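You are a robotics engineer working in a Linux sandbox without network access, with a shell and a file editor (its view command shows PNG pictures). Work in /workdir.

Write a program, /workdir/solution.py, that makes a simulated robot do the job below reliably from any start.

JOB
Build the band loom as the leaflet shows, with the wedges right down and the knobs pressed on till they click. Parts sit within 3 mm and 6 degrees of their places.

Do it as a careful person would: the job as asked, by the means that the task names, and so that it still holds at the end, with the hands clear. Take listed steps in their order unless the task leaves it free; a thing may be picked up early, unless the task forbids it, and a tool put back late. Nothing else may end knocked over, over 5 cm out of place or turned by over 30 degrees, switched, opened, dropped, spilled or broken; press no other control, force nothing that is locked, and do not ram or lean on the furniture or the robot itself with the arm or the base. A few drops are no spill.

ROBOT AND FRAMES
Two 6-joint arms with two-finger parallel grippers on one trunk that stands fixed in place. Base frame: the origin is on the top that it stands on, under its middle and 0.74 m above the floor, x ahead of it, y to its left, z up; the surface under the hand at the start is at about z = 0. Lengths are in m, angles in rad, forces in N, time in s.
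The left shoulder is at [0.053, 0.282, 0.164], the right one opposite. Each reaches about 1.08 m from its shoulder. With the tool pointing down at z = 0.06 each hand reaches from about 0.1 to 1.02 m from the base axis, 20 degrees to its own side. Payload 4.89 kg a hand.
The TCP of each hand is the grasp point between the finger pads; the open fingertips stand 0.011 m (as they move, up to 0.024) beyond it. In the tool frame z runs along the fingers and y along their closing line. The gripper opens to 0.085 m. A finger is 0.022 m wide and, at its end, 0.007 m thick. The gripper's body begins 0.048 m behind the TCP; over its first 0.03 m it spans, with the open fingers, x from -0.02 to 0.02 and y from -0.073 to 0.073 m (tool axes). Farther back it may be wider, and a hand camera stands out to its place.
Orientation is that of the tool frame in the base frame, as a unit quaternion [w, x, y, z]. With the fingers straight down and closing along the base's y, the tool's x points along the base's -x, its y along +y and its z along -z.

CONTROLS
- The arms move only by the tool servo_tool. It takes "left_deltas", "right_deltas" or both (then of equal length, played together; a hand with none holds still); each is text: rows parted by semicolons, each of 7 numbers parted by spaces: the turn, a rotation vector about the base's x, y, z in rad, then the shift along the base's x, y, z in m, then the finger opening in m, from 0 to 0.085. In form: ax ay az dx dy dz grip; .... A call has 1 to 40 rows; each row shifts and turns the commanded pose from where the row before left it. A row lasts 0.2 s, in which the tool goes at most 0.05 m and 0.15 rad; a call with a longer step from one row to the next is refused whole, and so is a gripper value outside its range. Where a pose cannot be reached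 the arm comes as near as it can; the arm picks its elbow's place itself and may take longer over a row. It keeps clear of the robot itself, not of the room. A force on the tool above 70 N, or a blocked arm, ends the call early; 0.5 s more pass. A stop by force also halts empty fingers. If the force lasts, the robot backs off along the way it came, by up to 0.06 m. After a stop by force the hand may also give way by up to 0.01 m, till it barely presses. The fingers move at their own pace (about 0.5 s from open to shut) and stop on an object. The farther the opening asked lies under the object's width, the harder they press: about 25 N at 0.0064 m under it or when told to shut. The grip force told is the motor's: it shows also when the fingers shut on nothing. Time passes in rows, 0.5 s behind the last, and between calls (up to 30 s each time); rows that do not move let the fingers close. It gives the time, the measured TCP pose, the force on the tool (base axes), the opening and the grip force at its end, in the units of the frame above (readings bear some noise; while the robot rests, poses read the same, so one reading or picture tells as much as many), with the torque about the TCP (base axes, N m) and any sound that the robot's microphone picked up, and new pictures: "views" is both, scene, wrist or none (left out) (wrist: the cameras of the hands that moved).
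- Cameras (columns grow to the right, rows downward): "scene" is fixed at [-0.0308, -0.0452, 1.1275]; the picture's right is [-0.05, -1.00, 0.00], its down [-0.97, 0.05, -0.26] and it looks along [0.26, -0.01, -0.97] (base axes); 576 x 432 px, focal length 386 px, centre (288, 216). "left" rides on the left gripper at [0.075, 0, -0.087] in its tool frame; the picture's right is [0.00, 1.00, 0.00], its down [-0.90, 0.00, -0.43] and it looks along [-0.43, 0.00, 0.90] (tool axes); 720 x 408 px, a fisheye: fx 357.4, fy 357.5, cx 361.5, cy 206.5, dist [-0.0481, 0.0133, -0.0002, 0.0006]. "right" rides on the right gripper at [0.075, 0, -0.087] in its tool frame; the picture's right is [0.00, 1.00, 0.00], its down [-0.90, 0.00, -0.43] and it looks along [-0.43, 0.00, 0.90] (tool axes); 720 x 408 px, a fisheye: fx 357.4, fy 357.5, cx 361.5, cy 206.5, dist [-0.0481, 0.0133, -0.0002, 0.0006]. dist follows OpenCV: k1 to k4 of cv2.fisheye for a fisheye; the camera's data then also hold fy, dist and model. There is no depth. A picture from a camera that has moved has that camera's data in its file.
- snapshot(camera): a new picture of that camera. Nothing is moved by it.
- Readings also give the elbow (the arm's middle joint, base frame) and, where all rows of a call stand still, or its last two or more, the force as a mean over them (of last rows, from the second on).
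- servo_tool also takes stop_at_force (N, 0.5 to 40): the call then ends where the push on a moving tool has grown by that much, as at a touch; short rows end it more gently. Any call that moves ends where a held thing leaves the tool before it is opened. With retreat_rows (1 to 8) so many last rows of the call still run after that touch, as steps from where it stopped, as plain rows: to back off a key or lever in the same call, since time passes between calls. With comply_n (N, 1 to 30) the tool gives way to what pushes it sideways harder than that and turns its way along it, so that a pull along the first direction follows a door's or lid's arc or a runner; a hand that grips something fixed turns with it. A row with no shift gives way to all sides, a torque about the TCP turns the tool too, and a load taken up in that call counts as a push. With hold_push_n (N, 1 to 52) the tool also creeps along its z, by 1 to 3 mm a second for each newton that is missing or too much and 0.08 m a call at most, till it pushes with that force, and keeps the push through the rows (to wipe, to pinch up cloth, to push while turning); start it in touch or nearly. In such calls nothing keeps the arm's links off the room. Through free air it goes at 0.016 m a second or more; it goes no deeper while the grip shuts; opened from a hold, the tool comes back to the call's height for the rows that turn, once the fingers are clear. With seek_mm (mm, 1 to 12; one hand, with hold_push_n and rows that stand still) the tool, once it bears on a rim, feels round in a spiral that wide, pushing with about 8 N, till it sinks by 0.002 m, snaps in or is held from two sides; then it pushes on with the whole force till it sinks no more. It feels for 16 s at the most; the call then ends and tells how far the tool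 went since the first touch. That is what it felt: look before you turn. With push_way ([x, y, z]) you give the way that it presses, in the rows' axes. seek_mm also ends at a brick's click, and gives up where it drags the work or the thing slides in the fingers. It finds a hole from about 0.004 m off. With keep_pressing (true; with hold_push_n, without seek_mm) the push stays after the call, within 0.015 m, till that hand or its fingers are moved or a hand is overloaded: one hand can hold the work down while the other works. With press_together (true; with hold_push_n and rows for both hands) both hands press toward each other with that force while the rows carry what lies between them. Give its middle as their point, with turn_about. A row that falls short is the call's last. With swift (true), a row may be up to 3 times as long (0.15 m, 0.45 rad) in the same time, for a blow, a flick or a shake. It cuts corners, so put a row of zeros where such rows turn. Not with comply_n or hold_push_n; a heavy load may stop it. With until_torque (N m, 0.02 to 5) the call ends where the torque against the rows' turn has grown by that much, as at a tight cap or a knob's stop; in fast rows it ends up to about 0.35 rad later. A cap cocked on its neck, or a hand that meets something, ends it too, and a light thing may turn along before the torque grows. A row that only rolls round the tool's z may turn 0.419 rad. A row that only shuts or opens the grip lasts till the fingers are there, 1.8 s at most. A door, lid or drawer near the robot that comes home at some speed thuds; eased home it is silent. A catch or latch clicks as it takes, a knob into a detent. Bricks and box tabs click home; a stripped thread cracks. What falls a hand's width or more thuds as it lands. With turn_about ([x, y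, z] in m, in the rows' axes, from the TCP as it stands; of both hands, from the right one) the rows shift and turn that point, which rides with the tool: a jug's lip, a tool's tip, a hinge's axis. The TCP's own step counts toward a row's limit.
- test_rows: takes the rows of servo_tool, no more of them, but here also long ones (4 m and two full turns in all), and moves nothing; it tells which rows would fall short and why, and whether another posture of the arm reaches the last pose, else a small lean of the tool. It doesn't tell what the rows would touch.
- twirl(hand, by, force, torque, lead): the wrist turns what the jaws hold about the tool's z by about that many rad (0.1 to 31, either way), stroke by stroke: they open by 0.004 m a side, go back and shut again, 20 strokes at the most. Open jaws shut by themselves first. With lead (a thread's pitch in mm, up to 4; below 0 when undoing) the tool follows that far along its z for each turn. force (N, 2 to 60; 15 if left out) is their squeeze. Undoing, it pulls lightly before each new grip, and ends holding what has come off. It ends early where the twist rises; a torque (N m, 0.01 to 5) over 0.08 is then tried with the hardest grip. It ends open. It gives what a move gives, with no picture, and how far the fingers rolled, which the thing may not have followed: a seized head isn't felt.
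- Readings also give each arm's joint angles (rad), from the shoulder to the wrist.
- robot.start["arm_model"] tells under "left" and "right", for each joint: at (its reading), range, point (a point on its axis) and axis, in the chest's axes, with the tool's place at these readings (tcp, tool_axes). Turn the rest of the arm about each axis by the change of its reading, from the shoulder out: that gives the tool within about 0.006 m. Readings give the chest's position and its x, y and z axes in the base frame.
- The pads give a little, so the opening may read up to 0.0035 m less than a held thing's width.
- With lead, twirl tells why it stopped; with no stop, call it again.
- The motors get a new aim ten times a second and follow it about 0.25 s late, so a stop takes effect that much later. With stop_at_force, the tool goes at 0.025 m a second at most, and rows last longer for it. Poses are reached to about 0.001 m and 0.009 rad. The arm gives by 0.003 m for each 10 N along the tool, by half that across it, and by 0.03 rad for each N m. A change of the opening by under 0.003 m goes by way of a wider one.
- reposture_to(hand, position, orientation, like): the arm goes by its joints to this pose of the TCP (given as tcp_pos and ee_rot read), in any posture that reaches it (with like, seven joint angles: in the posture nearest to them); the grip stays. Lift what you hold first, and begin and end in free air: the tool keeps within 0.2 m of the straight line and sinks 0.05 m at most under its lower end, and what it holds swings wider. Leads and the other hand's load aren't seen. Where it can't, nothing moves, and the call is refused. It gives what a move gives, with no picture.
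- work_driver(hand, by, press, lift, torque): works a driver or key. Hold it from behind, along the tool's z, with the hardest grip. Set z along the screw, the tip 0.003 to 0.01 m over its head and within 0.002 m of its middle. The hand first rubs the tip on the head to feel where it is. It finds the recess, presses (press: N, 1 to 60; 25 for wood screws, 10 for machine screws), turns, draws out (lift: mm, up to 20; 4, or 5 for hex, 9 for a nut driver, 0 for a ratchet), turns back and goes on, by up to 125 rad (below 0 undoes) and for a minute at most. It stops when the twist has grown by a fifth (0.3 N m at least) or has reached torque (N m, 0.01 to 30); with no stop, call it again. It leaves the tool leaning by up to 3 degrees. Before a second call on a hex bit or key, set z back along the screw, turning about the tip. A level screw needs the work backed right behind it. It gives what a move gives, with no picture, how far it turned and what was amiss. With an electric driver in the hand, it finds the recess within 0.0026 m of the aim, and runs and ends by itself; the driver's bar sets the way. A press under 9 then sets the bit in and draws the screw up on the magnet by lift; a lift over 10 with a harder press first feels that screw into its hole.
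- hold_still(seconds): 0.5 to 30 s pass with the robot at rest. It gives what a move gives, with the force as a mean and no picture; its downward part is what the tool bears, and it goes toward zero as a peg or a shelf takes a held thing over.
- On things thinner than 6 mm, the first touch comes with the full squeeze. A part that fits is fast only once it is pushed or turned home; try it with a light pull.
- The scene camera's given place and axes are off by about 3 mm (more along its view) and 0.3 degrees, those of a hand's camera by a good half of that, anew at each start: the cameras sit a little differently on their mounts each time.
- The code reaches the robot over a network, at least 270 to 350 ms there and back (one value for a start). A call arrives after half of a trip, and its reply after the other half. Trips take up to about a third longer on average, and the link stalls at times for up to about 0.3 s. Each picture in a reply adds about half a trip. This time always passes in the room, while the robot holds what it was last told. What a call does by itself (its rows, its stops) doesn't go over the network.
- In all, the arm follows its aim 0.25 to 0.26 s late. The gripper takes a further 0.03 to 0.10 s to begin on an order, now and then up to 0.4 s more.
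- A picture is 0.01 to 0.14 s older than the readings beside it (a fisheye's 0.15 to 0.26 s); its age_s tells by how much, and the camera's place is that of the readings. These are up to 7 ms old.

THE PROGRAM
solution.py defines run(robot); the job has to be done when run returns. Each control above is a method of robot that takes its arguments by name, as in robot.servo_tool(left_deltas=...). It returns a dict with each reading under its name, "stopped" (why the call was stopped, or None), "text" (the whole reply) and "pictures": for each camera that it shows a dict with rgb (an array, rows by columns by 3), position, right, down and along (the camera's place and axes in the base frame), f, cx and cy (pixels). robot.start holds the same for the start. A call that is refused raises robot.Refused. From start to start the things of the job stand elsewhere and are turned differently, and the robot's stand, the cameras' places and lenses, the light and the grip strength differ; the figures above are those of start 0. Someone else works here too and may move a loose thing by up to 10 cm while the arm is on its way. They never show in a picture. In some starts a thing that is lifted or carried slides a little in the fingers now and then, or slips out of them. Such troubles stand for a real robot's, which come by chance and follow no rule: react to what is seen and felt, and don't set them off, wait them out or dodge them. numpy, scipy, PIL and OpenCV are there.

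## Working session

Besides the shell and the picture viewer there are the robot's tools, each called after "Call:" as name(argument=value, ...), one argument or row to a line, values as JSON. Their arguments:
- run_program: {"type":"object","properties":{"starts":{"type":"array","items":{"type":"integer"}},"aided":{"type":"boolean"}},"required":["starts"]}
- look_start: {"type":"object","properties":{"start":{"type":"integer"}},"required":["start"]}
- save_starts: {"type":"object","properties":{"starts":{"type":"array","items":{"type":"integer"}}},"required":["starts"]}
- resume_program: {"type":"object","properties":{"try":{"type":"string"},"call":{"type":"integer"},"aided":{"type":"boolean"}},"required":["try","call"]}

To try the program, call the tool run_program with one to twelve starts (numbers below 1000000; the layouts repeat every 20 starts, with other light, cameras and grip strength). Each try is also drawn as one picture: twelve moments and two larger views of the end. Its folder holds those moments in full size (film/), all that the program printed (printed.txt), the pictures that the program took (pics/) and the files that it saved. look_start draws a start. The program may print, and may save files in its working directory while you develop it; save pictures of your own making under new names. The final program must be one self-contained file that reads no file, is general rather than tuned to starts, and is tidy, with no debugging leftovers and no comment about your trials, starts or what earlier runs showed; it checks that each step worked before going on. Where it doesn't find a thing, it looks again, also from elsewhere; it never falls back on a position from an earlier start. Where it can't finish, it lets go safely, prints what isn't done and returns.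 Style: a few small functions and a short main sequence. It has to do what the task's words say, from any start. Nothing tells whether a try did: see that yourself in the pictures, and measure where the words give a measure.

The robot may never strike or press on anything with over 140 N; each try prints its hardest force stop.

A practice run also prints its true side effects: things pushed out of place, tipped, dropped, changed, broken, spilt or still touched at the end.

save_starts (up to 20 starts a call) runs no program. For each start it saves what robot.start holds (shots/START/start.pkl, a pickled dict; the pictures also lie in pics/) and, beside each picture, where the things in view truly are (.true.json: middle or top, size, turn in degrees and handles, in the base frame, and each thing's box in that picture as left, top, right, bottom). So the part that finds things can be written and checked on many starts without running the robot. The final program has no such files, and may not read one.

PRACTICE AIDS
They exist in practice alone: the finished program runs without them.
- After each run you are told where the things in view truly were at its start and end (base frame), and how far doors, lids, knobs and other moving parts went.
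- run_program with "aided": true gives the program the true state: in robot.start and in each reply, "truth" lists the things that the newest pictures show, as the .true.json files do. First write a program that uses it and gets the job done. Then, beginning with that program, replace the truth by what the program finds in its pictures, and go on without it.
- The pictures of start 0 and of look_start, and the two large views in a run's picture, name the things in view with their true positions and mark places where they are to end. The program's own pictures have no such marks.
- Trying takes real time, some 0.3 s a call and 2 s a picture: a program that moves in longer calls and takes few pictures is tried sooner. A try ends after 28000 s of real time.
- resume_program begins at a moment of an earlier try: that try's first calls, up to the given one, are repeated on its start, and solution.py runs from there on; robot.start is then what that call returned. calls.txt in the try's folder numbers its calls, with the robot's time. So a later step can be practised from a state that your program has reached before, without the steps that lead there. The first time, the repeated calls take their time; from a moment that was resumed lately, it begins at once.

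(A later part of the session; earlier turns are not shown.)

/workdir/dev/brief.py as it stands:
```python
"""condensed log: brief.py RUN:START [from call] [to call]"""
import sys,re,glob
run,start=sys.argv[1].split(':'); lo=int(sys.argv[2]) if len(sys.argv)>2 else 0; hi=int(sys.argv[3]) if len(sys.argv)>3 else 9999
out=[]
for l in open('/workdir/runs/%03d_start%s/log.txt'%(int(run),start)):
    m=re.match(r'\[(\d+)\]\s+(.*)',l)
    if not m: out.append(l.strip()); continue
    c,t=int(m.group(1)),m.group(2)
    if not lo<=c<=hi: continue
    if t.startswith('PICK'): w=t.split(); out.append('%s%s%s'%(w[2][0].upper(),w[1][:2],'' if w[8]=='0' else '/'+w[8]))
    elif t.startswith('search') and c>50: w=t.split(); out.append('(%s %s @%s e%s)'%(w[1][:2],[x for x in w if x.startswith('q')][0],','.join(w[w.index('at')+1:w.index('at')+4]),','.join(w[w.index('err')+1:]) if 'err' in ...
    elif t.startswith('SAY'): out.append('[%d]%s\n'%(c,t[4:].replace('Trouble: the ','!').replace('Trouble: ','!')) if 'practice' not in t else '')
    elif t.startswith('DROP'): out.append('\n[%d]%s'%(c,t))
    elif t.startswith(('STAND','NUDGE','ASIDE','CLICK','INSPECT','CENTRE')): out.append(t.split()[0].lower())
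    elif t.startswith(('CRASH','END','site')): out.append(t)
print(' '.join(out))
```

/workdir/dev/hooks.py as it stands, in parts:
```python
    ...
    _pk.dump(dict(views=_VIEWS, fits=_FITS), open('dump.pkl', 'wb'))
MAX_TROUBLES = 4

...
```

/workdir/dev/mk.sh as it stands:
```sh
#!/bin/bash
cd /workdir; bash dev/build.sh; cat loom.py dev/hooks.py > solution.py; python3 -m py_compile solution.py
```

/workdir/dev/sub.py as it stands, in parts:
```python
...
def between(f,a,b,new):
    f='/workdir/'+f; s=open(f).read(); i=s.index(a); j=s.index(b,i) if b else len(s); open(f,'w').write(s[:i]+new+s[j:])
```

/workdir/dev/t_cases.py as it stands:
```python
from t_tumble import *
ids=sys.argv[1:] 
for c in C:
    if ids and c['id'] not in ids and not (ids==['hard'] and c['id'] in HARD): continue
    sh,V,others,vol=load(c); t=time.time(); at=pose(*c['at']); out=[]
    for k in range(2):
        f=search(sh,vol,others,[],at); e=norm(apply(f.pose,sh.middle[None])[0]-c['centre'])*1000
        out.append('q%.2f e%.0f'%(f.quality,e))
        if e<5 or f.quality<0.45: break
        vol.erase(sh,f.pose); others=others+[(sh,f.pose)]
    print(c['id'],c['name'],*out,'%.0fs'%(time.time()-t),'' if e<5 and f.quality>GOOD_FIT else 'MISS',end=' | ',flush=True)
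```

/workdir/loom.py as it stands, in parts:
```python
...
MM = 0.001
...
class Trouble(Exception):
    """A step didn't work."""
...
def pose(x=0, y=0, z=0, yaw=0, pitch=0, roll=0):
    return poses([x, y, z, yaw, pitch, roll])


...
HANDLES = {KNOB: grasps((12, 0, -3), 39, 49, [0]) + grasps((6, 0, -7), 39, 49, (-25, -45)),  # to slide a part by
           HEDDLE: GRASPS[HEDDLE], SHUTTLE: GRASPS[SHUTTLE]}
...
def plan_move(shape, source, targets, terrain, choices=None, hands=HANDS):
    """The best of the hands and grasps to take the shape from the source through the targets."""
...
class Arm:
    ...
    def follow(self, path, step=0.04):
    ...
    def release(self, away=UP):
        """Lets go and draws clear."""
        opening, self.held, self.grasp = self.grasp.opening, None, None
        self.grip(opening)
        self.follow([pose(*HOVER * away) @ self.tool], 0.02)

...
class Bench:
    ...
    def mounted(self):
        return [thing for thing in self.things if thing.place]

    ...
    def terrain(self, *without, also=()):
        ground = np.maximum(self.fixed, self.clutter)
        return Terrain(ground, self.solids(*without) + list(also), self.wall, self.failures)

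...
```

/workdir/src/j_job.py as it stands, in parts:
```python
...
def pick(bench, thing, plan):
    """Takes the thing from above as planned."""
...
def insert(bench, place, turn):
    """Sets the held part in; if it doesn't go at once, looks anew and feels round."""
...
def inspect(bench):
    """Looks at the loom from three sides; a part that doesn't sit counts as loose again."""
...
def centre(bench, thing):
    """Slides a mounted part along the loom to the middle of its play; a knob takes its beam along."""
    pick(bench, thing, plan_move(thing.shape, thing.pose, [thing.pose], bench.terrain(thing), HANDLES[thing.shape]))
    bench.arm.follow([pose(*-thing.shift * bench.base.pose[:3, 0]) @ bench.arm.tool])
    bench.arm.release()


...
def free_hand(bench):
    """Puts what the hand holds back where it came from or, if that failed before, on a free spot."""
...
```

```bash
cd /workdir; cat o1.txt o2.txt | sed 's/\^[0-9]*//g' | grep -v "^The loom is built" | cut -c1-200
```

```text
0 site -1,26,1 Rba Rsi Lsi Lwe Lwe Lwe Lwe Rbe/20 Rbe/20 Rkn/44 Lkn* Lkn/44* Lkn Lhe Rsh/20* Rsh Rkn Rkn Rsh Rhe | 191 calls 1672 rows 83s
1 site 0,0,0 Rkn/45* Rsi Lsi Lwe Lwe Lwe Lwe Rbe Rbe Rkn Rkn* Lkn/45 Lhe Rsh Rkn Rkn Lsh Lhe | 176 calls 1409 rows 79s
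2 site 27,43,2 Rba Lsi Rsi Lwe Lwe Lwe Lwe/19 Rbe Rbe Rkn/44* Rkn Lkn/44* Lkn Lhe Rsh Lkn Rkn Lsh Lhe | 189 calls 1700 rows 78s
3 site 37,-33,-10 Rba Lkn/44* Rsi Lsi Lwe Lwe Lwe Lwe/19 Rbe Rbe Lkn Lkn/44* Lkn Lhe Rsh Lkn Lkn Lsh Rhe | 187 calls 1618 rows 81s
4 site 0,0,0 Rkn/45* Rsi Lsi Lwe Lwe Lwe/20 Lwe/45 Rbe Rbe Rkn Lkn/44 Lhe/20 Rsh/39 Rkn Rkn Lsh Lhe | 169 calls 1371 rows 73s
5 site 83,26,6 Rba Rsi Rsi Lwe Lwe Lwe Lwe Rbe/20 Rbe/20 Lkn/45 Rkn/45 Lhe Rsh Lkn Rkn Rsh Rhe | 174 calls 1569 rows 65s
6 site 0,0,0 Rsi Rsi Lwe Lwe Lwe Lwe Rbe Rbe/19 Rkn* Rkn/45 Rkn/45* Lkn Lhe Rsh Rkn Rkn Rsh Rhe | 179 calls 1572 rows 77s
7 site -36,-9,-6 Lba Rsi Lsi/19 Lwe Lwe Lwe Lwe Lbe Lbe Lkn/44 Rkn* Lkn/45 Lhe Rsh/40* Rsh Rkn Rkn Lsh Lhe | 188 calls 1660 rows 72s
Trouble: there is no way to move the knob.
8 site 36,47,14 Rkn* Rba Rkn* Rsi/19 Rsi/19 Rwe Rwe Rwe Rwe Rbe/20 Rbe/20 Rkn/44 Rkn/45 Rhe Rsh | 154 calls 1425 rows 77s
9 site 0,-11,24 Lba Lsi Rsi Lwe Lwe Lwe Lwe/19 Rbe/19 Rbe/19* Rbe Lkn/44 Rkn/44 Lhe Rsh Lkn Lkn Rsh Rhe | 182 calls 1670 rows 66s
10 site -20,-10,-14 Lba Lsi Rkn/45* Lsi Lwe Lwe Lwe Lwe Rbe Rbe Rkn Lkn/44* Lkn Lhe/19 Rsh/20* Rsh Lkn Rkn Lsh Lhe | 199 calls 1925 rows 86s
11 site 31,17,20 Rba Rkn/44* Rkn/44* Rsi Lsi Lwe Lwe Lwe Lwe Rbe/19 Rbe/19 Rkn Rkn Lhe Rsh/19* Rsh Rkn Lkn Lsh Rhe | 196 calls 1848 rows 82s
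12 site 43,24,-5 Lba Rsi Lsi/19 Lwe Lwe Lwe Lwe Lbe Lbe Lkn/45 Rkn/45* Rkn Lhe Rsh Lkn Rkn Rsh Lhe | 180 calls 1526 rows 69s
13 site 81,67,-13 Rba Rkn/44* Rsi Lsi Lwe Lwe Lwe Lwe Rbe/19 Rbe/19 Rkn Lkn/45* Lkn Lhe Rsh/40 Lkn Rkn Rsh Rhe | 184 calls 1542 rows 80s
14 site 55,7,-121 Rkn* Rba Rkn* Rsi Rsi/19 Rwe Rwe Rwe Rwe/19 Rbe/19 Rbe/19* Rbe/19 Rkn/45 Rkn/45 Rhe Rsh Rkn Rkn Rsh Rhe | 189 calls 1629 rows 77s
15 site -17,-19,0 Lba Rsi Lsi Lwe Lwe Lwe Lwe Rbe Rbe Rkn/44 Lkn* Lkn/44 Lhe Rsh/19* Rsh Lkn Rkn Lsh Lhe | 190 calls 1607 rows 79s
16 site 0,0,0 Rkn/45* Rkn/44* Lsi Rsi Lwe Lwe Lwe Lwe Lbe Lbe Rkn Rkn Lhe Rsh/19* Rsh Rkn Lkn Lsh Rhe | 189 calls 1823 rows 79s
17 site 0,0,0 Rkn/44* Lkn/45* Lsi Lsi Lwe Lwe Lwe Lwe/19 Lbe Lbe Rkn Lkn Lhe Lsh/19* Rsh Rkn Rkn Lsh Lhe | 185 calls 1606 rows 82s
18 site 41,-28,6 Lba Lsi Lsi Lwe Lwe Lwe Lwe Lbe Lbe Rkn/45* Rkn Rkn/45* Lkn Lhe/19 Lsh/19* Lsh Lkn Rkn Lsh Lhe | 195 calls 1735 rows 91s
19 site 4,30,25 Lba Lsi Rsi Lwe Lwe Lwe/19 Lwe/19 Rbe Rbe Lkn/45 Rkn* Rkn/45 Lhe/20 Rsh/20* Rsh Lkn Lkn Rsh Rhe | 188 calls 1607 rows 72s
```

```bash
cd /workdir; for d in runs/02[5-8]_start*; do if grep -q INSPECT $d/log.txt; then echo -n "$(basename $d): "; awk '/INSPECT/{n++} n>0' $d/log.txt | grep "CENTRE\|INSPECT\|seat \(knob\|beam\|heddle\|shuttle\)" | awk '/INSPECT/{printf "| "} /CENTRE/{printf "C%s ",substr($3,1,2)} /seat/{printf "%s%s ",substr($3,1,1),$5}'; echo; fi; done; V=1 OMP_NUM_THREADS=1 python3 dev/t_plan.py 8 | sed 's/\^[0-9]*//g' | tail -2 | cut -c1-600
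```

```text
025_start80: | 
025_start82: | | 
026_start85: | 
026_start86: | 
026_start88: | 
026_start94: | | 
027_start86: | k2.2 k-1.0 s4.0 h0.2 b-2.1 b1.4 Ckn Csh | k1.2 k-1.6 s-1.3 h0.2 b-2.4 b0.7 
027_start87: | k-2.3 k1.3 s0.6 h-0.1 b-2.9 b0.5 Ckn | k-1.5 k1.2 s-0.3 h-0.3 b-2.3 b0.6 
027_start88: | k1.3 k-0.4 s-1.2 h0.5 b-1.2 b0.7 
027_start89: | k0.9 k-2.0 s0.5 h1.0 b-2.8 b-0.3 Ckn | k-0.1 k0.3 s0.9 h1.9 b0.1 b-0.3 
027_start91: | k1.2 k-1.0 s-2.4 h0.3 b-1.3 b0.3 Csh | k0.5 k-1.5 s-0.2 h-0.1 b-1.7 b0.4 
028_start112: | k-2.3 k2.3 s-1.3 h0.4 b-3.3 b1.5 Ckn Ckn | k0.9 k0.4 s-1.1 s-1.5 s0.4 | k0.5 k0.4 s1.9 h0.3 b-0.8 b-0.8 Csh | k0.9 k0.2 s0.4 h0.0 b-0.2 b-0.7 
The loom is built.
8 site 23,37,74(5.4) Rkn/44*(1.7) Rba(5.1)(5.1)(3.6)(3.6)(5.7) Lkn/45*(5.1)(5.1)(3.6)(3.6) Rsi/19(5.1) Rsi/20(3.4)(2.3)(2.1)(2.1)(3.4)(2.3)(2.1)(2.1)(3.4)(2.3)(2.1)(2.1)(3.4)(2.3)(2.1)(2.1) Rwe(3.4)(2.1)(2.1)(3.4)(2.1)(2.1)(3.4)(2.1)(2.1) Rwe(3.4)(2.1)(3.4)(2.1) Rwe(3.4) Rwe(inf)(4.9)(7.1)(4.9) Rbe/19(7.1) Rbe(5.2)(5.1)(5.5)(5.4) Rkn(5.5) Rkn(0.3) Rhe(5.6) Rsh(3.0) Rkn(3.0) Rkn(11.0) Rsh(0.0) Rhe | 184 calls 1612 rows 93s
```

```bash
cd /workdir; cat dev/t_rel.py; python3 dev/t_rel.py 27 28 2>&1 | cut -c1-330 | head -24
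```

```text
"""true places of the parts in the loom's frame, from the last views of runs"""
from viz import *
from collections import defaultdict
A=defaultdict(list)
for d in sorted(sum([glob.glob('/workdir/runs/%03d_*'%int(r)) for r in sys.argv[1:]],[])):
    if not os.path.exists(d+'/dump.pkl'): continue
    D=Dump(d); V=[v for v in D.V[-3:] if v['truth']]
    if not V: continue
    tt=max((v['truth'] for v in V),key=len); b=[t for t in tt if t['name']=='loom base']
    W=np.array([t['centre'] for t in tt if t['name']=='loom wedge' and t['centre'][2]>0.047])
    F=[f for f in D.F if f['shape']=='loom']
    if not b or len(W)<4: continue
    T=pose(*b[0]['centre'][:2],0,heading(F[-1]['result'][0])); out=[]
    for t in tt:
        p=apply(inv(T),np.array([t['centre']]))[0]*1000
        if abs(p[:2]).max()<110 and t['name']!='loom base': A[t['name'],np.sign(round(p[0]/20)),np.sign(round(p[1]/20))].append(p)
for k in sorted(A): print(k,len(A[k]),np.round(np.mean(A[k],0),1),np.round(np.std(A[k],0),1))
('beam knob', np.int64(1), np.int64(-1)) 10 [ 93.5 -91.3  50.4] [ 4.6  3.  14.7]
('beam knob', np.int64(1), np.int64(1)) 10 [93.  91.7 52. ] [1.5 0.9 0. ]
('heddle', np.int64(0), np.int64(0)) 6 [ 0.1  0.3 82. ] [0.4 0.5 0. ]
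('heddle', np.int64(0), np.int64(1)) 1 [-0.2 32.1 62. ] [0. 0. 0.]
('loom beam', np.int64(0), np.int64(-1)) 10 [  7.5 -91.5  53.2] [1.1 1.4 3.6]
('loom beam', np.int64(0), np.int64(1)) 9 [ 7.7 91.9 52. ] [1.4 0.6 0. ]
('loom beam', np.int64(1), np.int64(-1)) 1 [ 10.3 -92.3  52. ] [0. 0. 0.]
('loom beam', np.int64(1), np.int64(1)) 1 [11.1 91.7 52. ] [0. 0. 0.]
('loom side', np.int64(-1), np.int64(0)) 11 [-72.9   0.2  33. ] [0.4 0.5 0. ]
('loom side', np.int64(1), np.int64(0)) 11 [73.  -0.2 33. ] [0.4 0.7 0. ]
('loom wedge', np.int64(-1), np.int64(-1)) 11 [-84.4 -33.8  49. ] [0.4 0.7 0. ]
('loom wedge', np.int64(-1), np.int64(1)) 11 [-84.4  34.3  49.2] [0.3 0.8 0.4]
('loom wedge', np.int64(1), np.int64(-1)) 11 [ 84.2 -34.1  49. ] [0.6 0.4 0. ]
('loom wedge', np.int64(1), np.int64(1)) 11 [84.4 33.8 49. ] [0.6 0.3 0. ]
('stick shuttle', np.int64(0), np.int64(-1)) 6 [ -0.5 -62.1  61. ] [0.6 0.6 0. ]
```

```bash
cd /workdir; python3 - <<'EOF'
import sys; sys.path.insert(0,'/workdir/dev'); from sub import *
f='src/j_job.py'
between(f,"def centre(bench","def free_hand(",'''def centre(bench, thing):
    """Slides a mounted part along the loom to the middle of its play, if there is room; a knob takes its beam along."""
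    plan = plan_move(thing.shape, thing.pose, [thing.pose], bench.terrain(thing), HANDLES[thing.shape])
    if np.isfinite(plan.cost):
        pick(bench, thing, plan)
        bench.arm.follow([pose(*-thing.shift * bench.base.pose[:3, 0]) @ bench.arm.tool])
        bench.arm.release()


def true_up(bench):
    """Inspects the loom and centres the parts that have play, till all sit right."""
    for limit in (1.4 * MM, 2 * MM, 2.8 * MM):
        inspect(bench)
        askew = [thing for thing in bench.mounted() if thing.shape in HANDLES and abs(thing.shift) > limit]
        if not askew:
            return
        for thing in askew:
            centre(bench, thing)
    raise Trouble('a part does not stay in the middle of its place')


''')
EOF
sed -i 's/^MAX_TROUBLES = 4/MAX_TROUBLES = 7/' dev/hooks.py; bash dev/mk.sh
```

```text
(no output)
```

Call:
run_program(
  starts=[123,124,130,133,135,136,137,138,139,128],
  aided=true,
)

```text
start 123: the program ran to its end; ended at 1263 s after 338 calls; force stops 0; side effects: none; picture: runs/029_start123/film.png
truly, at the start (base frame, m): loom base middle [0.193, 0.031, 0.016], turned 112.0 degrees; loom side middle [0.325, 0.185, 0.033], turned -90.0 degrees; loom side middle [0.315, -0.138, 0.033], turned -87.0 degrees; loom wedge middle [0.223, 0.233, 0.045], turned -90.0 degrees; loom wedge middle [0.273, 0.233, 0.045], turned -90.0 degrees; loom wedge middle [0.323, 0.233, 0.045], turned -90.0 degrees; loom wedge middle [0.373, 0.234, 0.045], turned -90.0 degrees; heddle middle [0.297, 0.303, 0.05], turned 0.0 degrees; loom beam middle [0.316, -0.223, 0.02], turned -70.0 degrees; loom beam middle [0.335, -0.275, 0.02], turned -70.0 degrees; stick shuttle middle [0.361, -0.322, 0.023], turned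 20.0 degrees; beam knob middle [0.365, 0.082, 0.008], turned -108.0 degrees; beam knob middle [0.343, 0.0, 0.008], turned 99.0 degrees; loom leaflet middle [0.602, 0.064, 0.133], turned -90.0 degrees; yarn peg middle [0.43, 0.48, 0.058], turned -90.0 degrees; beam holder middle [0.342, -0.27, 0.013], turned -70.0 degrees
truly, at the end (base frame, m): loom base middle [0.232, 0.001, 0.016], turned 97.0 degrees; loom side middle [0.222, 0.073, 0.033], turned -82.0 degrees; loom side middle [0.242, -0.071, 0.033], turned -82.0 degrees; loom wedge middle [0.21, -0.087, 0.049], turned -82.0 degrees; loom wedge middle [0.277, -0.078, 0.049], turned -83.0 degrees; loom wedge middle [0.255, 0.089, 0.049], turned -82.0 degrees; loom wedge middle [0.188, 0.08, 0.049], turned -83.0 degrees; heddle middle [0.232, 0.002, 0.082], turned -82.0 degrees; loom beam middle [0.322, 0.021, 0.052], turned -172.0 degrees; loom beam middle [0.14, -0.004, 0.052], turned -172.0 degrees; stick shuttle middle [0.294, 0.009, 0.061], turned 98.0 degrees; beam knob middle [0.129, 0.081, 0.052], turned 8.0 degrees; beam knob middle [0.31, 0.105, 0.052], turned -172.0 degrees; yarn peg middle [0.43, 0.48, 0.058], turned -90.0 degrees; yarn peg middle [0.37, 0.48, 0.058], turned -90.0 degrees; yarn peg middle [0.31, 0.48, 0.058], turned -90.0 degrees
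The loom is built.

start 124: the program ran to its end; ended at 934 s after 261 calls; force stops 0; side effects: none; picture: runs/029_start124/film.png
truly, at the start (base frame, m): loom base middle [0.285, 0.023, 0.016], turned -79.0 degrees; loom side middle [0.3, 0.212, 0.033], turned -89.0 degrees; loom side middle [0.325, -0.125, 0.033], turned -90.0 degrees; loom wedge middle [0.226, 0.295, 0.045], turned -102.0 degrees; loom wedge middle [0.275, 0.285, 0.045], turned -102.0 degrees; loom wedge middle [0.324, 0.274, 0.045], turned -102.0 degrees; heddle middle [0.265, 0.358, 0.05], turned -12.0 degrees; loom beam middle [0.328, -0.183, 0.02], turned -96.0 degrees; loom beam middle [0.322, -0.238, 0.02], turned -96.0 degrees; stick shuttle middle [0.227, -0.397, 0.014], turned -168.0 degrees; beam knob middle [0.417, 0.145, 0.008], turned 180.0 degrees; beam knob middle [0.419, -0.029, 0.008], turned -98.0 degrees; loom leaflet middle [0.584, 0.07, 0.133], turned -91.0 degrees; yarn peg middle [0.43, 0.48, 0.058], turned -90.0 degrees; beam holder middle [0.331, -0.236, 0.013], turned -96.0 degrees; axle post middle [0.43, 0.54, 0.059], turned -90.0 degrees
truly, at the end (base frame, m): loom base middle [0.291, 0.021, 0.016], turned -79.0 degrees; loom side middle [0.276, 0.093, 0.033], turned -79.0 degrees; loom side middle [0.305, -0.05, 0.033], turned -78.0 degrees; loom wedge middle [0.273, -0.068, 0.049], turned -78.0 degrees; loom wedge middle [0.34, -0.055, 0.049], turned -79.0 degrees; loom wedge middle [0.241, 0.098, 0.049], turned -79.0 degrees; loom wedge middle [0.308, 0.111, 0.049], turned -79.0 degrees; heddle middle [0.291, 0.023, 0.082], turned -79.0 degrees; loom beam middle [0.202, -0.002, 0.052], turned 12.0 degrees; loom beam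 middle [0.383, 0.031, 0.052], turned 11.0 degrees; stick shuttle middle [0.23, 0.009, 0.061], turned -79.0 degrees; beam knob middle [0.219, -0.085, 0.052], turned -168.0 degrees; beam knob middle [0.399, -0.052, 0.052], turned 11.0 degrees; yarn peg middle [0.43, 0.48, 0.058], turned -90.0 degrees; yarn peg middle [0.37, 0.48, 0.058], turned -90.0 degrees; yarn peg middle [0.31, 0.48, 0.058], turned -90.0 degrees
The loom is built.

start 130: the program ran to its end; ended at 913 s after 304 calls; force stops 0; side effects: none; picture: runs/029_start130/film.png
truly, at the start (base frame, m): loom base middle [0.278, 0.06, 0.016], turned -171.0 degrees; loom side middle [0.338, 0.192, 0.033], turned -90.0 degrees; loom side middle [0.222, -0.091, 0.033], turned -97.0 degrees; loom wedge middle [0.192, 0.248, 0.045], turned -71.0 degrees; loom wedge middle [0.239, 0.265, 0.045], turned -71.0 degrees; loom wedge middle [0.286, 0.281, 0.045], turned -71.0 degrees; loom wedge middle [0.333, 0.297, 0.045], turned -71.0 degrees; heddle middle [0.24, 0.339, 0.05], turned 19.0 degrees; loom beam middle [0.337, -0.189, 0.02], turned -91.0 degrees; loom beam middle [0.336, -0.244, 0.02], turned -91.0 degrees; stick shuttle middle [0.293, -0.377, 0.014], turned 26.0 degrees; beam knob middle [0.452, 0.131, 0.008], turned 137.0 degrees; beam knob middle [0.436, 0.051, 0.008], turned -122.0 degrees; loom leaflet middle [0.609, 0.044, 0.133], turned -92.0 degrees; yarn peg middle [0.43, 0.48, 0.058], turned -90.0 degrees; yarn peg middle [0.37, 0.48, 0.058], turned -90.0 degrees
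truly, at the end (base frame, m): loom base middle [0.268, 0.063, 0.016], turned -172.0 degrees; loom side middle [0.34, 0.074, 0.033], turned -171.0 degrees; loom side middle [0.195, 0.053, 0.033], turned -171.0 degrees; loom wedge middle [0.356, 0.042, 0.049], turned 9.0 degrees; loom wedge middle [0.189, 0.018, 0.049], turned 8.0 degrees; loom wedge middle [0.179, 0.085, 0.049], turned 9.0 degrees; loom wedge middle [0.346, 0.11, 0.049], turned 9.0 degrees; heddle middle [0.266, 0.064, 0.082], turned 8.0 degrees; loom beam middle [0.273, -0.028, 0.052], turned -82.0 degrees; loom beam middle [0.244, 0.154, 0.052], turned -82.0 degrees; stick shuttle middle [0.257, 0.125, 0.061], turned 8.0 degrees; beam knob middle [0.16, 0.142, 0.052], turned 98.0 degrees; beam knob middle [0.189, -0.04, 0.052], turned -82.0 degrees; yarn peg middle [0.43, 0.48, 0.058], turned -90.0 degrees; yarn peg middle [0.37, 0.48, 0.058], turned -90.0 degrees; yarn peg middle [0.31, 0.48, 0.058], turned -90.0 degrees
The loom is built.

start 133: the program ran to its end; ended at 1058 s after 301 calls; force stops 0; side effects: none; picture: runs/029_start133/film.png
truly, at the start (base frame, m): loom base middle [0.199, -0.102, 0.016], turned -10.0 degrees; loom side middle [0.137, 0.157, 0.033], turned -179.0 degrees; loom side middle [0.325, -0.225, 0.033], turned -90.0 degrees; loom wedge middle [0.29, 0.192, 0.045], turned -85.0 degrees; loom wedge middle [0.34, 0.196, 0.045], turned -85.0 degrees; loom wedge middle [0.389, 0.201, 0.045], turned -85.0 degrees; loom wedge middle [0.439, 0.206, 0.045], turned -85.0 degrees; heddle middle [0.358, 0.268, 0.05], turned 5.0 degrees; loom beam middle [0.284, -0.288, 0.02], turned -88.0 degrees; loom beam middle [0.286, -0.343, 0.02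], turned -88.0 degrees; stick shuttle middle [0.221, -0.494, 0.014], turned 21.0 degrees; beam knob middle [0.44, 0.064, 0.008], turned -6.0 degrees; beam knob middle [0.404, -0.11, 0.008], turned -115.0 degrees; loom leaflet middle [0.598, -0.065, 0.133], turned -87.0 degrees; yarn peg middle [0.43, 0.38, 0.058], turned -90.0 degrees; wedge holder middle [0.361, 0.236, 0.014], turned -85.0 degrees
truly, at the end (base frame, m): loom base middle [0.295, -0.019, 0.016], turned -28.0 degrees; loom side middle [0.231, 0.016, 0.033], turned 152.0 degrees; loom side middle [0.359, -0.052, 0.033], turned -28.0 degrees; loom wedge middle [0.236, 0.051, 0.049], turned -28.0 degrees; loom wedge middle [0.204, -0.009, 0.049], turned -27.0 degrees; loom wedge middle [0.385, -0.028, 0.049], turned -28.0 degrees; loom wedge middle [0.353, -0.088, 0.049], turned -28.0 degrees; heddle middle [0.295, -0.019, 0.082], turned -28.0 degrees; loom beam middle [0.258, -0.103, 0.052], turned 62.0 degrees; loom beam middle [0.344, 0.059, 0.052], turned 62.0 degrees; stick shuttle middle [0.266, -0.073, 0.061], turned 152.0 degrees; beam knob middle [0.419, 0.02, 0.052], turned 62.0 degrees; beam knob middle [0.333, -0.142, 0.052], turned 62.0 degrees; yarn peg middle [0.43, 0.38, 0.058], turned -90.0 degrees; yarn peg middle [0.37, 0.38, 0.058], turned -90.0 degrees; yarn peg middle [0.31, 0.38, 0.058], turned -90.0 degrees
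The loom is built.

start 135: the program ran to its end; ended at 938 s after 268 calls; force stops 0; side effects: none; picture: runs/029_start135/film.png
truly, at the start (base frame, m): loom base middle [0.288, 0.044, 0.016], turned -91.0 degrees; loom side middle [0.132, 0.035, 0.033], turned 162.0 degrees; loom side middle [0.354, -0.119, 0.033], turned -98.0 degrees; loom wedge middle [0.276, 0.215, 0.045], turned -75.0 degrees; loom wedge middle [0.324, 0.228, 0.045], turned -75.0 degrees; loom wedge middle [0.373, 0.242, 0.045], turned -75.0 degrees; loom wedge middle [0.421, 0.255, 0.045], turned -75.0 degrees; heddle middle [0.33, 0.303, 0.05], turned 15.0 degrees; loom beam middle [0.323, -0.203, 0.02], turned -83.0 degrees; loom beam middle [0.329, -0.257, 0.02], turned -83.0 degrees; stick shuttle middle [0.28, -0.387, 0.014], turned 3.0 degrees; beam knob middle [0.426, 0.102, 0.008], turned 58.0 degrees; beam knob middle [0.422, -0.032, 0.008], turned 163.0 degrees; yarn peg middle [0.43, 0.48, 0.058], turned -90.0 degrees; yarn peg middle [0.37, 0.48, 0.058], turned -90.0 degrees; axle post middle [0.43, 0.54, 0.059], turned -90.0 degrees
truly, at the end (base frame, m): loom base middle [0.269, 0.016, 0.016], turned -91.0 degrees; loom side middle [0.27, 0.089, 0.033], turned 89.0 degrees; loom side middle [0.268, -0.057, 0.033], turned -91.0 degrees; loom wedge middle [0.236, 0.101, 0.049], turned -91.0 degrees; loom wedge middle [0.304, 0.1, 0.049], turned -91.0 degrees; loom wedge middle [0.301, -0.069, 0.049], turned -91.0 degrees; loom wedge middle [0.233, -0.068, 0.049], turned -90.0 degrees; heddle middle [0.269, 0.015, 0.082], turned 89.0 degrees; loom beam middle [0.361, 0.007, 0.052], turned -1.0 degrees; loom beam middle [0.177, 0.011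, 0.052], turned -1.0 degrees; stick shuttle middle [0.208, 0.017, 0.061], turned -91.0 degrees; beam knob middle [0.176, -0.074, 0.052], turned -1.0 degrees; beam knob middle [0.36, -0.078, 0.052], turned 179.0 degrees; yarn peg middle [0.43, 0.48, 0.058], turned -90.0 degrees; yarn peg middle [0.37, 0.48, 0.058], turned -90.0 degrees; yarn peg middle [0.31, 0.48, 0.058], turned -90.0 degrees
The loom is built.

start 136: the program did not end by itself; ended at 137 s after 42 calls; force stops 0; side effects: none; picture: runs/029_start136/film.png
truly, at the start (base frame, m): loom base middle [0.264, -0.014, 0.016], turned 176.0 degrees; loom side middle [0.287, 0.119, 0.033], turned -100.0 degrees; loom side middle [0.293, -0.182, 0.033], turned -101.0 degrees; loom wedge middle [0.298, 0.246, 0.045], turned -108.0 degrees; loom wedge middle [0.346, 0.23, 0.045], turned -108.0 degrees; loom wedge middle [0.393, 0.215, 0.045], turned -108.0 degrees; loom wedge middle [0.441, 0.2, 0.045], turned -108.0 degrees; heddle middle [0.391, 0.289, 0.05], turned -18.0 degrees; loom beam middle [0.243, -0.271, 0.02], turned -90.0 degrees; loom beam middle [0.244, -0.326, 0.02], turned -90.0 degrees; stick shuttle middle [0.252, -0.379, 0.023], turned 0.0 degrees; beam knob middle [0.411, 0.004, 0.008], turned 172.0 degrees; beam knob middle [0.425, -0.073, 0.008], turned 102.0 degrees; loom leaflet middle [0.565, -0.06, 0.133], turned -90.0 degrees; yarn peg middle [0.38, 0.43, 0.058], turned -90.0 degrees; wedge holder middle [0.381, 0.258, 0.014], turned -108.0 degrees
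truly, at the end (base frame, m): loom base middle [0.264, -0.014, 0.016], turned 176.0 degrees; loom side middle [0.287, 0.119, 0.033], turned -100.0 degrees; loom side middle [0.293, -0.182, 0.033], turned -101.0 degrees; loom wedge middle [0.298, 0.246, 0.045], turned -108.0 degrees; loom wedge middle [0.346, 0.23, 0.045], turned -108.0 degrees; loom wedge middle [0.393, 0.215, 0.045], turned -108.0 degrees; loom wedge middle [0.441, 0.2, 0.045], turned -108.0 degrees; heddle middle [0.391, 0.289, 0.05], turned -18.0 degrees; loom beam middle [0.243, -0.271, 0.02], turned -90.0 degrees; loom beam middle [0.244, -0.326, 0.02], turned -90.0 degrees; stick shuttle middle [0.252, -0.379, 0.023], turned 0.0 degrees; beam knob middle [0.411, 0.004, 0.008], turned 172.0 degrees; beam knob middle [0.425, -0.073, 0.008], turned 102.0 degrees; loom leaflet middle [0.565, -0.06, 0.133], turned -90.0 degrees; wedge holder middle [0.381, 0.258, 0.014], turned -108.0 degrees; yarn peg middle [0.38, 0.43, 0.058], turned -90.0 degrees

start 137: the program ran to its end; ended at 1207 s after 336 calls; force stops 0; side effects: none; picture: runs/029_start137/film.png
truly, at the start (base frame, m): loom base middle [0.291, 0.102, 0.016], turned -90.0 degrees; loom side middle [0.173, 0.182, 0.033], turned 4.0 degrees; loom side middle [0.248, -0.06, 0.033], turned 84.0 degrees; loom wedge middle [0.293, 0.363, 0.045], turned -109.0 degrees; loom wedge middle [0.34, 0.347, 0.045], turned -109.0 degrees; loom wedge middle [0.388, 0.331, 0.045], turned -109.0 degrees; loom wedge middle [0.435, 0.315, 0.045], turned -109.0 degrees; heddle middle [0.386, 0.405, 0.05], turned -19.0 degrees; loom beam middle [0.208, -0.157, 0.02], turned -85.0 degrees; loom beam middle [0.212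, -0.212, 0.02], turned -85.0 degrees; stick shuttle middle [0.343, -0.377, 0.014], turned -26.0 degrees; beam knob middle [0.423, 0.17, 0.008], turned -152.0 degrees; beam knob middle [0.404, -0.009, 0.008], turned -115.0 degrees; loom leaflet middle [0.597, 0.022, 0.133], turned -93.0 degrees; yarn peg middle [0.43, 0.53, 0.058], turned -90.0 degrees; axle post middle [0.43, 0.59, 0.059], turned -90.0 degrees
truly, at the end (base frame, m): loom base middle [0.291, 0.136, 0.016], turned -92.0 degrees; loom side middle [0.293, 0.209, 0.033], turned -92.0 degrees; loom side middle [0.289, 0.063, 0.033], turned 89.0 degrees; loom wedge middle [0.254, 0.052, 0.049], turned -91.0 degrees; loom wedge middle [0.259, 0.221, 0.049], turned -92.0 degrees; loom wedge middle [0.328, 0.219, 0.049], turned -92.0 degrees; loom wedge middle [0.322, 0.05, 0.049], turned -91.0 degrees; heddle middle [0.291, 0.135, 0.082], turned -91.0 degrees; loom beam middle [0.383, 0.124, 0.052], turned -2.0 degrees; loom beam middle [0.199, 0.132, 0.052], turned -1.0 degrees; stick shuttle middle [0.229, 0.136, 0.061], turned 89.0 degrees; beam knob middle [0.197, 0.047, 0.052], turned 179.0 degrees; beam knob middle [0.38, 0.039, 0.052], turned 178.0 degrees; wedge holder middle [0.375, 0.373, 0.014], turned -108.0 degrees; yarn peg middle [0.43, 0.53, 0.058], turned -90.0 degrees; yarn peg middle [0.37, 0.53, 0.058], turned -90.0 degrees
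The loom is built.

start 138: the program ran to its end; ended at 792 s after 277 calls; force stops 0; side effects: none; picture: runs/029_start138/film.png
truly, at the start (base frame, m): loom base middle [0.21, 0.129, 0.016], turned 179.0 degrees; loom side middle [0.277, 0.253, 0.033], turned -89.0 degrees; loom side middle [0.2, -0.008, 0.033], turned 93.0 degrees; loom wedge middle [0.253, 0.315, 0.045], turned -63.0 degrees; loom wedge middle [0.298, 0.337, 0.045], turned -63.0 degrees; loom wedge middle [0.343, 0.359, 0.045], turned -63.0 degrees; loom wedge middle [0.388, 0.382, 0.045], turned -63.0 degrees; heddle middle [0.289, 0.411, 0.05], turned 27.0 degrees; loom beam middle [0.241, -0.122, 0.02], turned -87.0 degrees; loom beam middle [0.243, -0.177, 0.02], turned -87.0 degrees; stick shuttle middle [0.313, -0.349, 0.014], turned 158.0 degrees; beam knob middle [0.452, 0.13, 0.008], turned -56.0 degrees; beam knob middle [0.437, -0.007, 0.008], turned 168.0 degrees; yarn peg middle [0.43, 0.53, 0.058], turned -90.0 degrees; loom leaflet middle [0.604, 0.203, 0.133], turned -87.0 degrees; yarn peg middle [0.37, 0.53, 0.058], turned -90.0 degrees
truly, at the end (base frame, m): loom base middle [0.252, 0.093, 0.016], turned -176.0 degrees; loom side middle [0.325, 0.099, 0.033], turned -175.0 degrees; loom side middle [0.179, 0.088, 0.033], turned 4.0 degrees; loom wedge middle [0.17, 0.053, 0.049], turned 4.0 degrees; loom wedge middle [0.165, 0.12, 0.049], turned 4.0 degrees; loom wedge middle [0.339, 0.066, 0.049], turned 5.0 degrees; loom wedge middle [0.333, 0.134, 0.049], turned 5.0 degrees; heddle middle [0.251, 0.093, 0.082], turned 4.0 degrees; loom beam middle [0.251, 0.001, 0.052], turned -86.0 degrees; loom beam middle [0.237, 0.184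, 0.052], turned -86.0 degrees; stick shuttle middle [0.247, 0.155, 0.061], turned -175.0 degrees; beam knob middle [0.152, 0.178, 0.052], turned 94.0 degrees; beam knob middle [0.167, -0.005, 0.052], turned 94.0 degrees; yarn peg middle [0.43, 0.53, 0.058], turned -90.0 degrees; yarn peg middle [0.37, 0.53, 0.058], turned -90.0 degrees; loom leaflet middle [0.604, 0.203, 0.133], turned -87.0 degrees
The loom is built.

start 139: the program ran to its end; ended at 953 s after 272 calls; force stops 0; side effects: none; picture: runs/029_start139/film.png
truly, at the start (base frame, m): loom base middle [0.26, -0.076, 0.016], turned 67.0 degrees; loom side middle [0.332, 0.109, 0.033], turned 94.0 degrees; loom side middle [0.452, -0.287, 0.033], turned 178.0 degrees; loom wedge middle [0.157, 0.227, 0.045], turned -106.0 degrees; loom wedge middle [0.205, 0.214, 0.045], turned -106.0 degrees; loom wedge middle [0.253, 0.2, 0.045], turned -106.0 degrees; loom wedge middle [0.302, 0.187, 0.045], turned -106.0 degrees; heddle middle [0.248, 0.274, 0.05], turned -16.0 degrees; loom beam middle [0.319, -0.251, 0.02], turned -104.0 degrees; loom beam middle [0.306, -0.304, 0.02], turned -104.0 degrees; stick shuttle middle [0.303, -0.488, 0.014], turned 51.0 degrees; beam knob middle [0.407, 0.043, 0.008], turned -176.0 degrees; beam knob middle [0.413, -0.063, 0.008], turned -91.0 degrees; loom leaflet middle [0.599, -0.093, 0.133], turned -90.0 degrees; yarn peg middle [0.43, 0.38, 0.058], turned -90.0 degrees; yarn peg middle [0.37, 0.38, 0.058], turned -90.0 degrees
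truly, at the end (base frame, m): loom base middle [0.261, -0.029, 0.016], turned 87.0 degrees; loom side middle [0.264, 0.044, 0.033], turned 88.0 degrees; loom side middle [0.258, -0.101, 0.033], turned 88.0 degrees; loom wedge middle [0.29, -0.114, 0.049], turned -93.0 degrees; loom wedge middle [0.223, -0.111, 0.049], turned -92.0 degrees; loom wedge middle [0.232, 0.057, 0.049], turned -93.0 degrees; loom wedge middle [0.3, 0.054, 0.049], turned -92.0 degrees; heddle middle [0.261, -0.029, 0.082], turned -93.0 degrees; loom beam middle [0.353, -0.025, 0.052], turned 178.0 degrees; loom beam middle [0.169, -0.016, 0.052], turned 178.0 degrees; stick shuttle middle [0.323, -0.03, 0.061], turned -92.0 degrees; beam knob middle [0.357, 0.06, 0.052], turned -2.0 degrees; beam knob middle [0.172, 0.068, 0.052], turned -2.0 degrees; yarn peg middle [0.43, 0.38, 0.058], turned -90.0 degrees; yarn peg middle [0.37, 0.38, 0.058], turned -90.0 degrees; yarn peg middle [0.31, 0.38, 0.058], turned -90.0 degrees
The loom is built.

start 128: the program ran to its end; ended at 1196 s after 331 calls; force stops 0; side effects: none; picture: runs/029_start128/film.png
truly, at the start (base frame, m): loom base middle [0.295, -0.258, 0.016], turned -89.0 degrees; loom side middle [0.12, -0.23, 0.033], turned 37.0 degrees; loom side middle [0.294, -0.418, 0.033], turned 94.0 degrees; loom wedge middle [0.234, -0.01, 0.045], turned -87.0 degrees; loom wedge middle [0.284, -0.007, 0.045], turned -87.0 degrees; loom wedge middle [0.334, -0.004, 0.045], turned -87.0 degrees; loom wedge middle [0.383, -0.001, 0.045], turned -87.0 degrees; heddle middle [0.305, 0.064, 0.05], turned 3.0 degrees; loom beam middle [0.309, -0.48, 0.02], turned -94.0 degrees; loom beam middle [0.305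, -0.535, 0.02], turned -94.0 degrees; stick shuttle middle [0.454, -0.661, 0.014], turned 173.0 degrees; beam knob middle [0.436, -0.134, 0.008], turned -168.0 degrees; beam knob middle [0.421, -0.248, 0.008], turned -70.0 degrees; loom leaflet middle [0.596, -0.229, 0.133], turned -92.0 degrees; wedge holder middle [0.306, 0.032, 0.014], turned -87.0 degrees; yarn peg middle [0.43, 0.18, 0.058], turned -90.0 degrees
truly, at the end (base frame, m): loom base middle [0.315, -0.215, 0.016], turned -61.0 degrees; loom side middle [0.28, -0.15, 0.033], turned -62.0 degrees; loom side middle [0.35, -0.279, 0.033], turned 119.0 degrees; loom wedge middle [0.245, -0.157, 0.049], turned -62.0 degrees; loom wedge middle [0.304, -0.125, 0.049], turned -62.0 degrees; loom wedge middle [0.326, -0.305, 0.049], turned -61.0 degrees; loom wedge middle [0.385, -0.273, 0.049], turned -61.0 degrees; heddle middle [0.315, -0.214, 0.082], turned -61.0 degrees; loom beam middle [0.4, -0.177, 0.052], turned 29.0 degrees; loom beam middle [0.238, -0.266, 0.052], turned 29.0 degrees; stick shuttle middle [0.261, -0.244, 0.061], turned 118.0 degrees; beam knob middle [0.279, -0.34, 0.052], turned -151.0 degrees; beam knob middle [0.44, -0.252, 0.052], turned -151.0 degrees; axle post middle [0.43, 0.24, 0.059], turned -90.0 degrees; yarn peg middle [0.43, 0.18, 0.058], turned -90.0 degrees; yarn peg middle [0.37, 0.18, 0.058], turned -90.0 degrees
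The loom is built.
```

```bash
cd /workdir; ls runs/029_start136; cat runs/029_start136/printed.txt | tail; tail -5 runs/029_start136/log.txt | cut -c1-200; tail -3 runs/029_start136/calls.txt; for s in 123 124 130 133 135 137 138 139 128; do echo "== $s"; python3 dev/brief.py 29:$s | cut -c1-900; done
```

```text
calls.txt
film
film.png
log.txt
pics
printed.txt
solution.py
[42]     fit#3 locate wedge v13,12,17,9 q0.55 n143 d 0.2 -0.0 -0.0 / 0.3 0.2 0.5 err 1 -1 -0
[42]     fit#4 locate wedge v13,12,9,7 q0.59 n148 d -0.1 0.2 -0.0 / 0.3 0.1 1.1 err 0 -1 -0
[42]     fit#5 locate wedge rack v17,12,13,8 q0.77 n484 d -0.0 -0.1 -0.0 / 0.0 0.0 -0.0 err 0 -0 -0
[42]     fit#6 locate heddle v12,8,7,9 q0.58 n842 d 0.2 0.1 0.0 / 0.0 0.0 -0.0 err 0 -0 0
[42]   search knob q0.52 n420 at 425 -75 8 err 0 -2 0
40 129.5 s snapshot
41 136.8 s servo_tool
42 137.2 s snapshot
== 123
site 32 -37 -13 Rba aside Lkn/45 Rsi Lsi Lwe Lwe Lwe Lwe Rbe Rbe Lkn click aside Lkn/45 Lkn click Lhe Rsh [272]!shuttle does not go in.
 [281]!shuttle met something on its way down.
 (sh q0.57 @459,-144,0 e1,-1,-1) Rsh inspect centre Lkn centre Lkn inspect [338]The loom is built.
 END t=1263 cpu=192
== 124
site 0 0 0 aside Rkn/45 Rsi Lsi Lwe Lwe/19 Lwe/19 Lwe/45 Rbe Rbe Rkn click Lkn/45 click Lhe/20 aside Rsh/39 Rsh inspect centre Lsh inspect [261]The loom is built.
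 END t=933 cpu=181
== 130
site 0 0 0 aside Rkn Rsi Lsi Lwe Lwe Lwe Lwe Rbe Rbe Lkn/45 click aside Rkn/45 Rkn click Lhe/19 [217]!heddle slipped out of the hand.
 (he q0.54 @244,323,35 e-1,0,-0) aside stand Lhe Rhe aside Rsh/20 Rsh inspect centre Rkn inspect [304]The loom is built.
 END t=912 cpu=219
== 133
site 92 79 -18 Rba aside Rkn/45 Rsi Lsi Lwe Lwe Lwe Lwe Rbe/20 Rbe/20 Rkn click aside Lkn/44 Lkn click Lhe aside Rsh/39 Rsh inspect centre Lkn centre Rkn centre Rsh inspect [301]The loom is built.
 END t=1057 cpu=206
== 135
site -23 -24 0 Lba Rsi Lsi Lwe Lwe Lwe Lwe Rbe Rbe Rkn/44 click Lkn/45 click Lhe Rsh/20 inspect centre Rkn centre Lsh inspect [268]The loom is built.
 END t=937 cpu=176
== 137
site 0 0 0 aside Rkn/45 aside Lkn/45 Lsi [82]!side does not sit in its place.
 (lo q0.58 @291,147,-0 e-0,-1,0) (si q0.65 @283,39,0 e0,-0,-0) site 0 0 0 aside Lsi Lsi [105]!side slipped out of the hand.
 (si q0.63 @286,-56,16 e0,-1,-1) site 0 0 0 aside stand Lsi/8 Lsi Lsi Lwe Lwe Lwe Lwe Lbe Lbe Rkn click Rkn click Lhe Lsh/20 inspect centre Lhe inspect [336]The loom is built.
 END t=1206 cpu=279
== 138
site 44 -39 4 Lba Lsi Lsi Lwe Lwe Lwe Lwe Lbe Lbe Lkn/45 click aside Rkn/45 Lkn click Lhe/20 Lsh/20 inspect centre Lkn centre Rkn centre Lhe inspect [277]The loom is built.
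 END t=791 cpu=171
== 139
site 4 42 22 Lba Lsi Rsi Lwe Lwe Lwe/19 Lwe Rbe Rbe Lkn/44 click aside Rkn Rkn/45 click Lhe/20 Rsh/20 inspect centre Lkn centre Lkn inspect [272]The loom is built.
 END t=953 cpu=185
== 128
site 17 42 29 aside Rkn/45 Rba Rsi/20 Rsi/20 Rwe [111]!wedge does not sit in its place.
 (we q0.24 @299,-123,10 e0,-1,-22) (we q0.40 @231,7,6 e-1,15,-0) aside Rwe/43 [132]!fingers met something on their way to the wedge.
 (we q0.58 @298,-119,31 e0,0,-1) Rwe/4 Rwe Rwe Rwe Rbe/20 Rbe/20 Rkn click Rkn/44 click Rhe [264]!heddle slipped out of the hand.
 (he q0.51 @305,67,8 e0,2,0) Rhe Rsh inspect centre Rkn/20 centre Rsh inspect [331]The loom is built.
 END t=1196 cpu=245
```

```bash
cd /workdir; ls runs/029_start136/pics | head -8; ls runs/029_start136/pics | wc -l; cat runs/029_start136/pics/$(ls runs/029_start136/pics | grep -v true | grep json | tail -1); cat runs/029_start136/log.txt | cut -c1-150 | head -20; cat dev/t_survey.py; ls -la --time-style=full-iso runs/029_start136 runs/029_start135 runs/029_start137 | grep "log.txt\|calls"; free -m
```

```text
000_left.json
000_left.png
000_right.json
000_right.png
000_scene.json
000_scene.png
006_right.json
006_right.png
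42
{"position": [0.3985, 0.0047, 0.2334], "right": [0.1557, -0.9878, -0.0006], "down": [-0.8571, -0.1355, 0.4972], "along": [-0.4911, -0.0769, -0.8677], "f": 357.4, "cx": 361.5, "cy": 206.5, "fy": 357.5, "dist": [-0.0481, 0.0133, -0.0002, 0.0006], "model": "fisheye", "age_s": 0.184}[4] wall -0.629
[29] wall -0.631
[29]   search base q0.55 n2138 at 265 -14 0 err 1 -0 0
[42] calibrate ['-2.4 2.9 2.0 | -1.2 0.1 -2.7', '-2.9 3.2 1.4 | -0.7 -0.0 -0.4'] err 0 -1 0
[42]   search kit q0.64 n1481 at 381 258 0 err 0 -0 0
[42]     fit#0 locate loom v12,15,13,14 q0.58 n2149 d -0.1 -0.1 0.0 / 0.0 0.0 -0.0 err 0 -1 0
[42]     fit#1 locate wedge v17,12,8,10 q0.55 n141 d -0.3 -0.1 -0.0 / -0.1 -0.0 -3.1 err -0 -1 -0
[42]     fit#2 locate wedge v17,13,12,8 q0.65 n152 d -0.2 0.3 -0.0 / 0.1 0.1 2.5 err -0 -0 -0
[42]     fit#3 locate wedge v13,12,17,9 q0.55 n143 d 0.2 -0.0 -0.0 / 0.3 0.2 0.5 err 1 -1 -0
[42]     fit#4 locate wedge v13,12,9,7 q0.59 n148 d -0.1 0.2 -0.0 / 0.3 0.1 1.1 err 0 -1 -0
[42]     fit#5 locate wedge rack v17,12,13,8 q0.77 n484 d -0.0 -0.1 -0.0 / 0.0 0.0 -0.0 err 0 -0 -0
[42]     fit#6 locate heddle v12,8,7,9 q0.58 n842 d 0.2 0.1 0.0 / 0.0 0.0 -0.0 err 0 -0 0
[42]   search knob q0.52 n420 at 425 -75 8 err 0 -2 0
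"""replays the search of the survey: t_survey.py RUN:START ..."""
from viz import *
import re,time
TN={BASE:'loom base',SIDE:'loom side',WEDGE:'loom wedge',BEAM:'loom beam',KNOB:'beam knob',HEDDLE:'heddle',SHUTTLE:'stick shuttle',RACK:'wedge holder',CRADLE:'beam holder'}
def replay(run,start,quiet=False):
    d=rundir(run,start); D=Dump(d); log=open(d+'/log.txt').read()
    m=re.search(r'\[(\d+)\] calibrate',log) or re.search(r'\[(\d+)\] SAY',log); last=int(m.group(1))
    D.corr={}; V=[D.view(k) for k,v in enumerate(D.V) if v['call']<=last][1:]
    high=[v for v in V if v.camera[2,3]>0.48]
    b=Bench.__new__(Bench); b.things=[Thing(s) for s in INVENTORY]; b.base=b.focus=b.things[0]; b.fixed,b.clutter=np.zeros((2,*CELLS),np.float32)
    b.wall=find_wall([v for v in high if v.hand=='right']); t=time.time()
    f=search(BASE,Volume(high,8*MM),[]); out='%d:%d base q%.2f'%(run,start,f.quality)
    views={h:[v for v in V if v.hand==h] for h in HANDS}
    f=f if f.quality>GOOD_FIT else search(BASE,Volume(V,8*MM),[]); out+=' q%.2f'%f.quality
    b.base.pose,C=calibrate(f.pose,views); b.base.seen=True
    for v in V: v.camera=v.camera@C[v.hand]
    vol=Volume(V); b.find_rack(vol); Q={}; s0=loom.search
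    def s1(shape,*a):
        r=s0(shape,*a); Q.setdefault(shape,[]).append(r.quality); return r
    loom.search=s1; b.locate(vol,b.things); loom.search=s0; b.map_ground(V)
    for th in b.things:
        c=apply(th.pose,th.shape.middle[None])[0]; L=[t_['centre'] for v in V for t_ in v.truth or [] if t_['name']==TN[th.shape]]
        e=min(norm(c-p) for p in L)*1000 if L else -1
        q=Q[th.shape].pop(0) if Q.get(th.shape) else None
        if q is not None or e>4: out+=' %s %s%s'%(NAMES[th.shape][:3],'' if q is None else '%.2f'%q,' ERR%d'%e if e>4 else '')
    if not quiet: print(out,'%.0fs'%(time.time()-t),flush=True)
    return b,V
if __name__=='__main__':
    for a in sys.argv[1:]:
        try: replay(*map(int,a.split(':')))
        except Trouble as e: print(a,e)
-rw-r--r--   1 agent agent    5879 1970-01-01 00:00:00.000000000 +0000 calls.txt
-rw-r--r--   1 agent agent   17288 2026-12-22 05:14:38.087105584 +0000 log.txt
-rw-r--r--   1 agent agent     846 1970-01-01 00:00:00.000000000 +0000 calls.txt
-rw-r--r--   1 agent agent     949 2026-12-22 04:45:35.759045536 +0000 log.txt
-rw-r--r--   1 agent agent    7463 1970-01-01 00:00:00.000000000 +0000 calls.txt
-rw-r--r--   1 agent agent   20977 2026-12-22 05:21:45.219120305 +0000 log.txt
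               total        used        free      shared  buff/cache   available
Mem:            3987         393        3599          13         237        3594
Swap:              0           0           0
```

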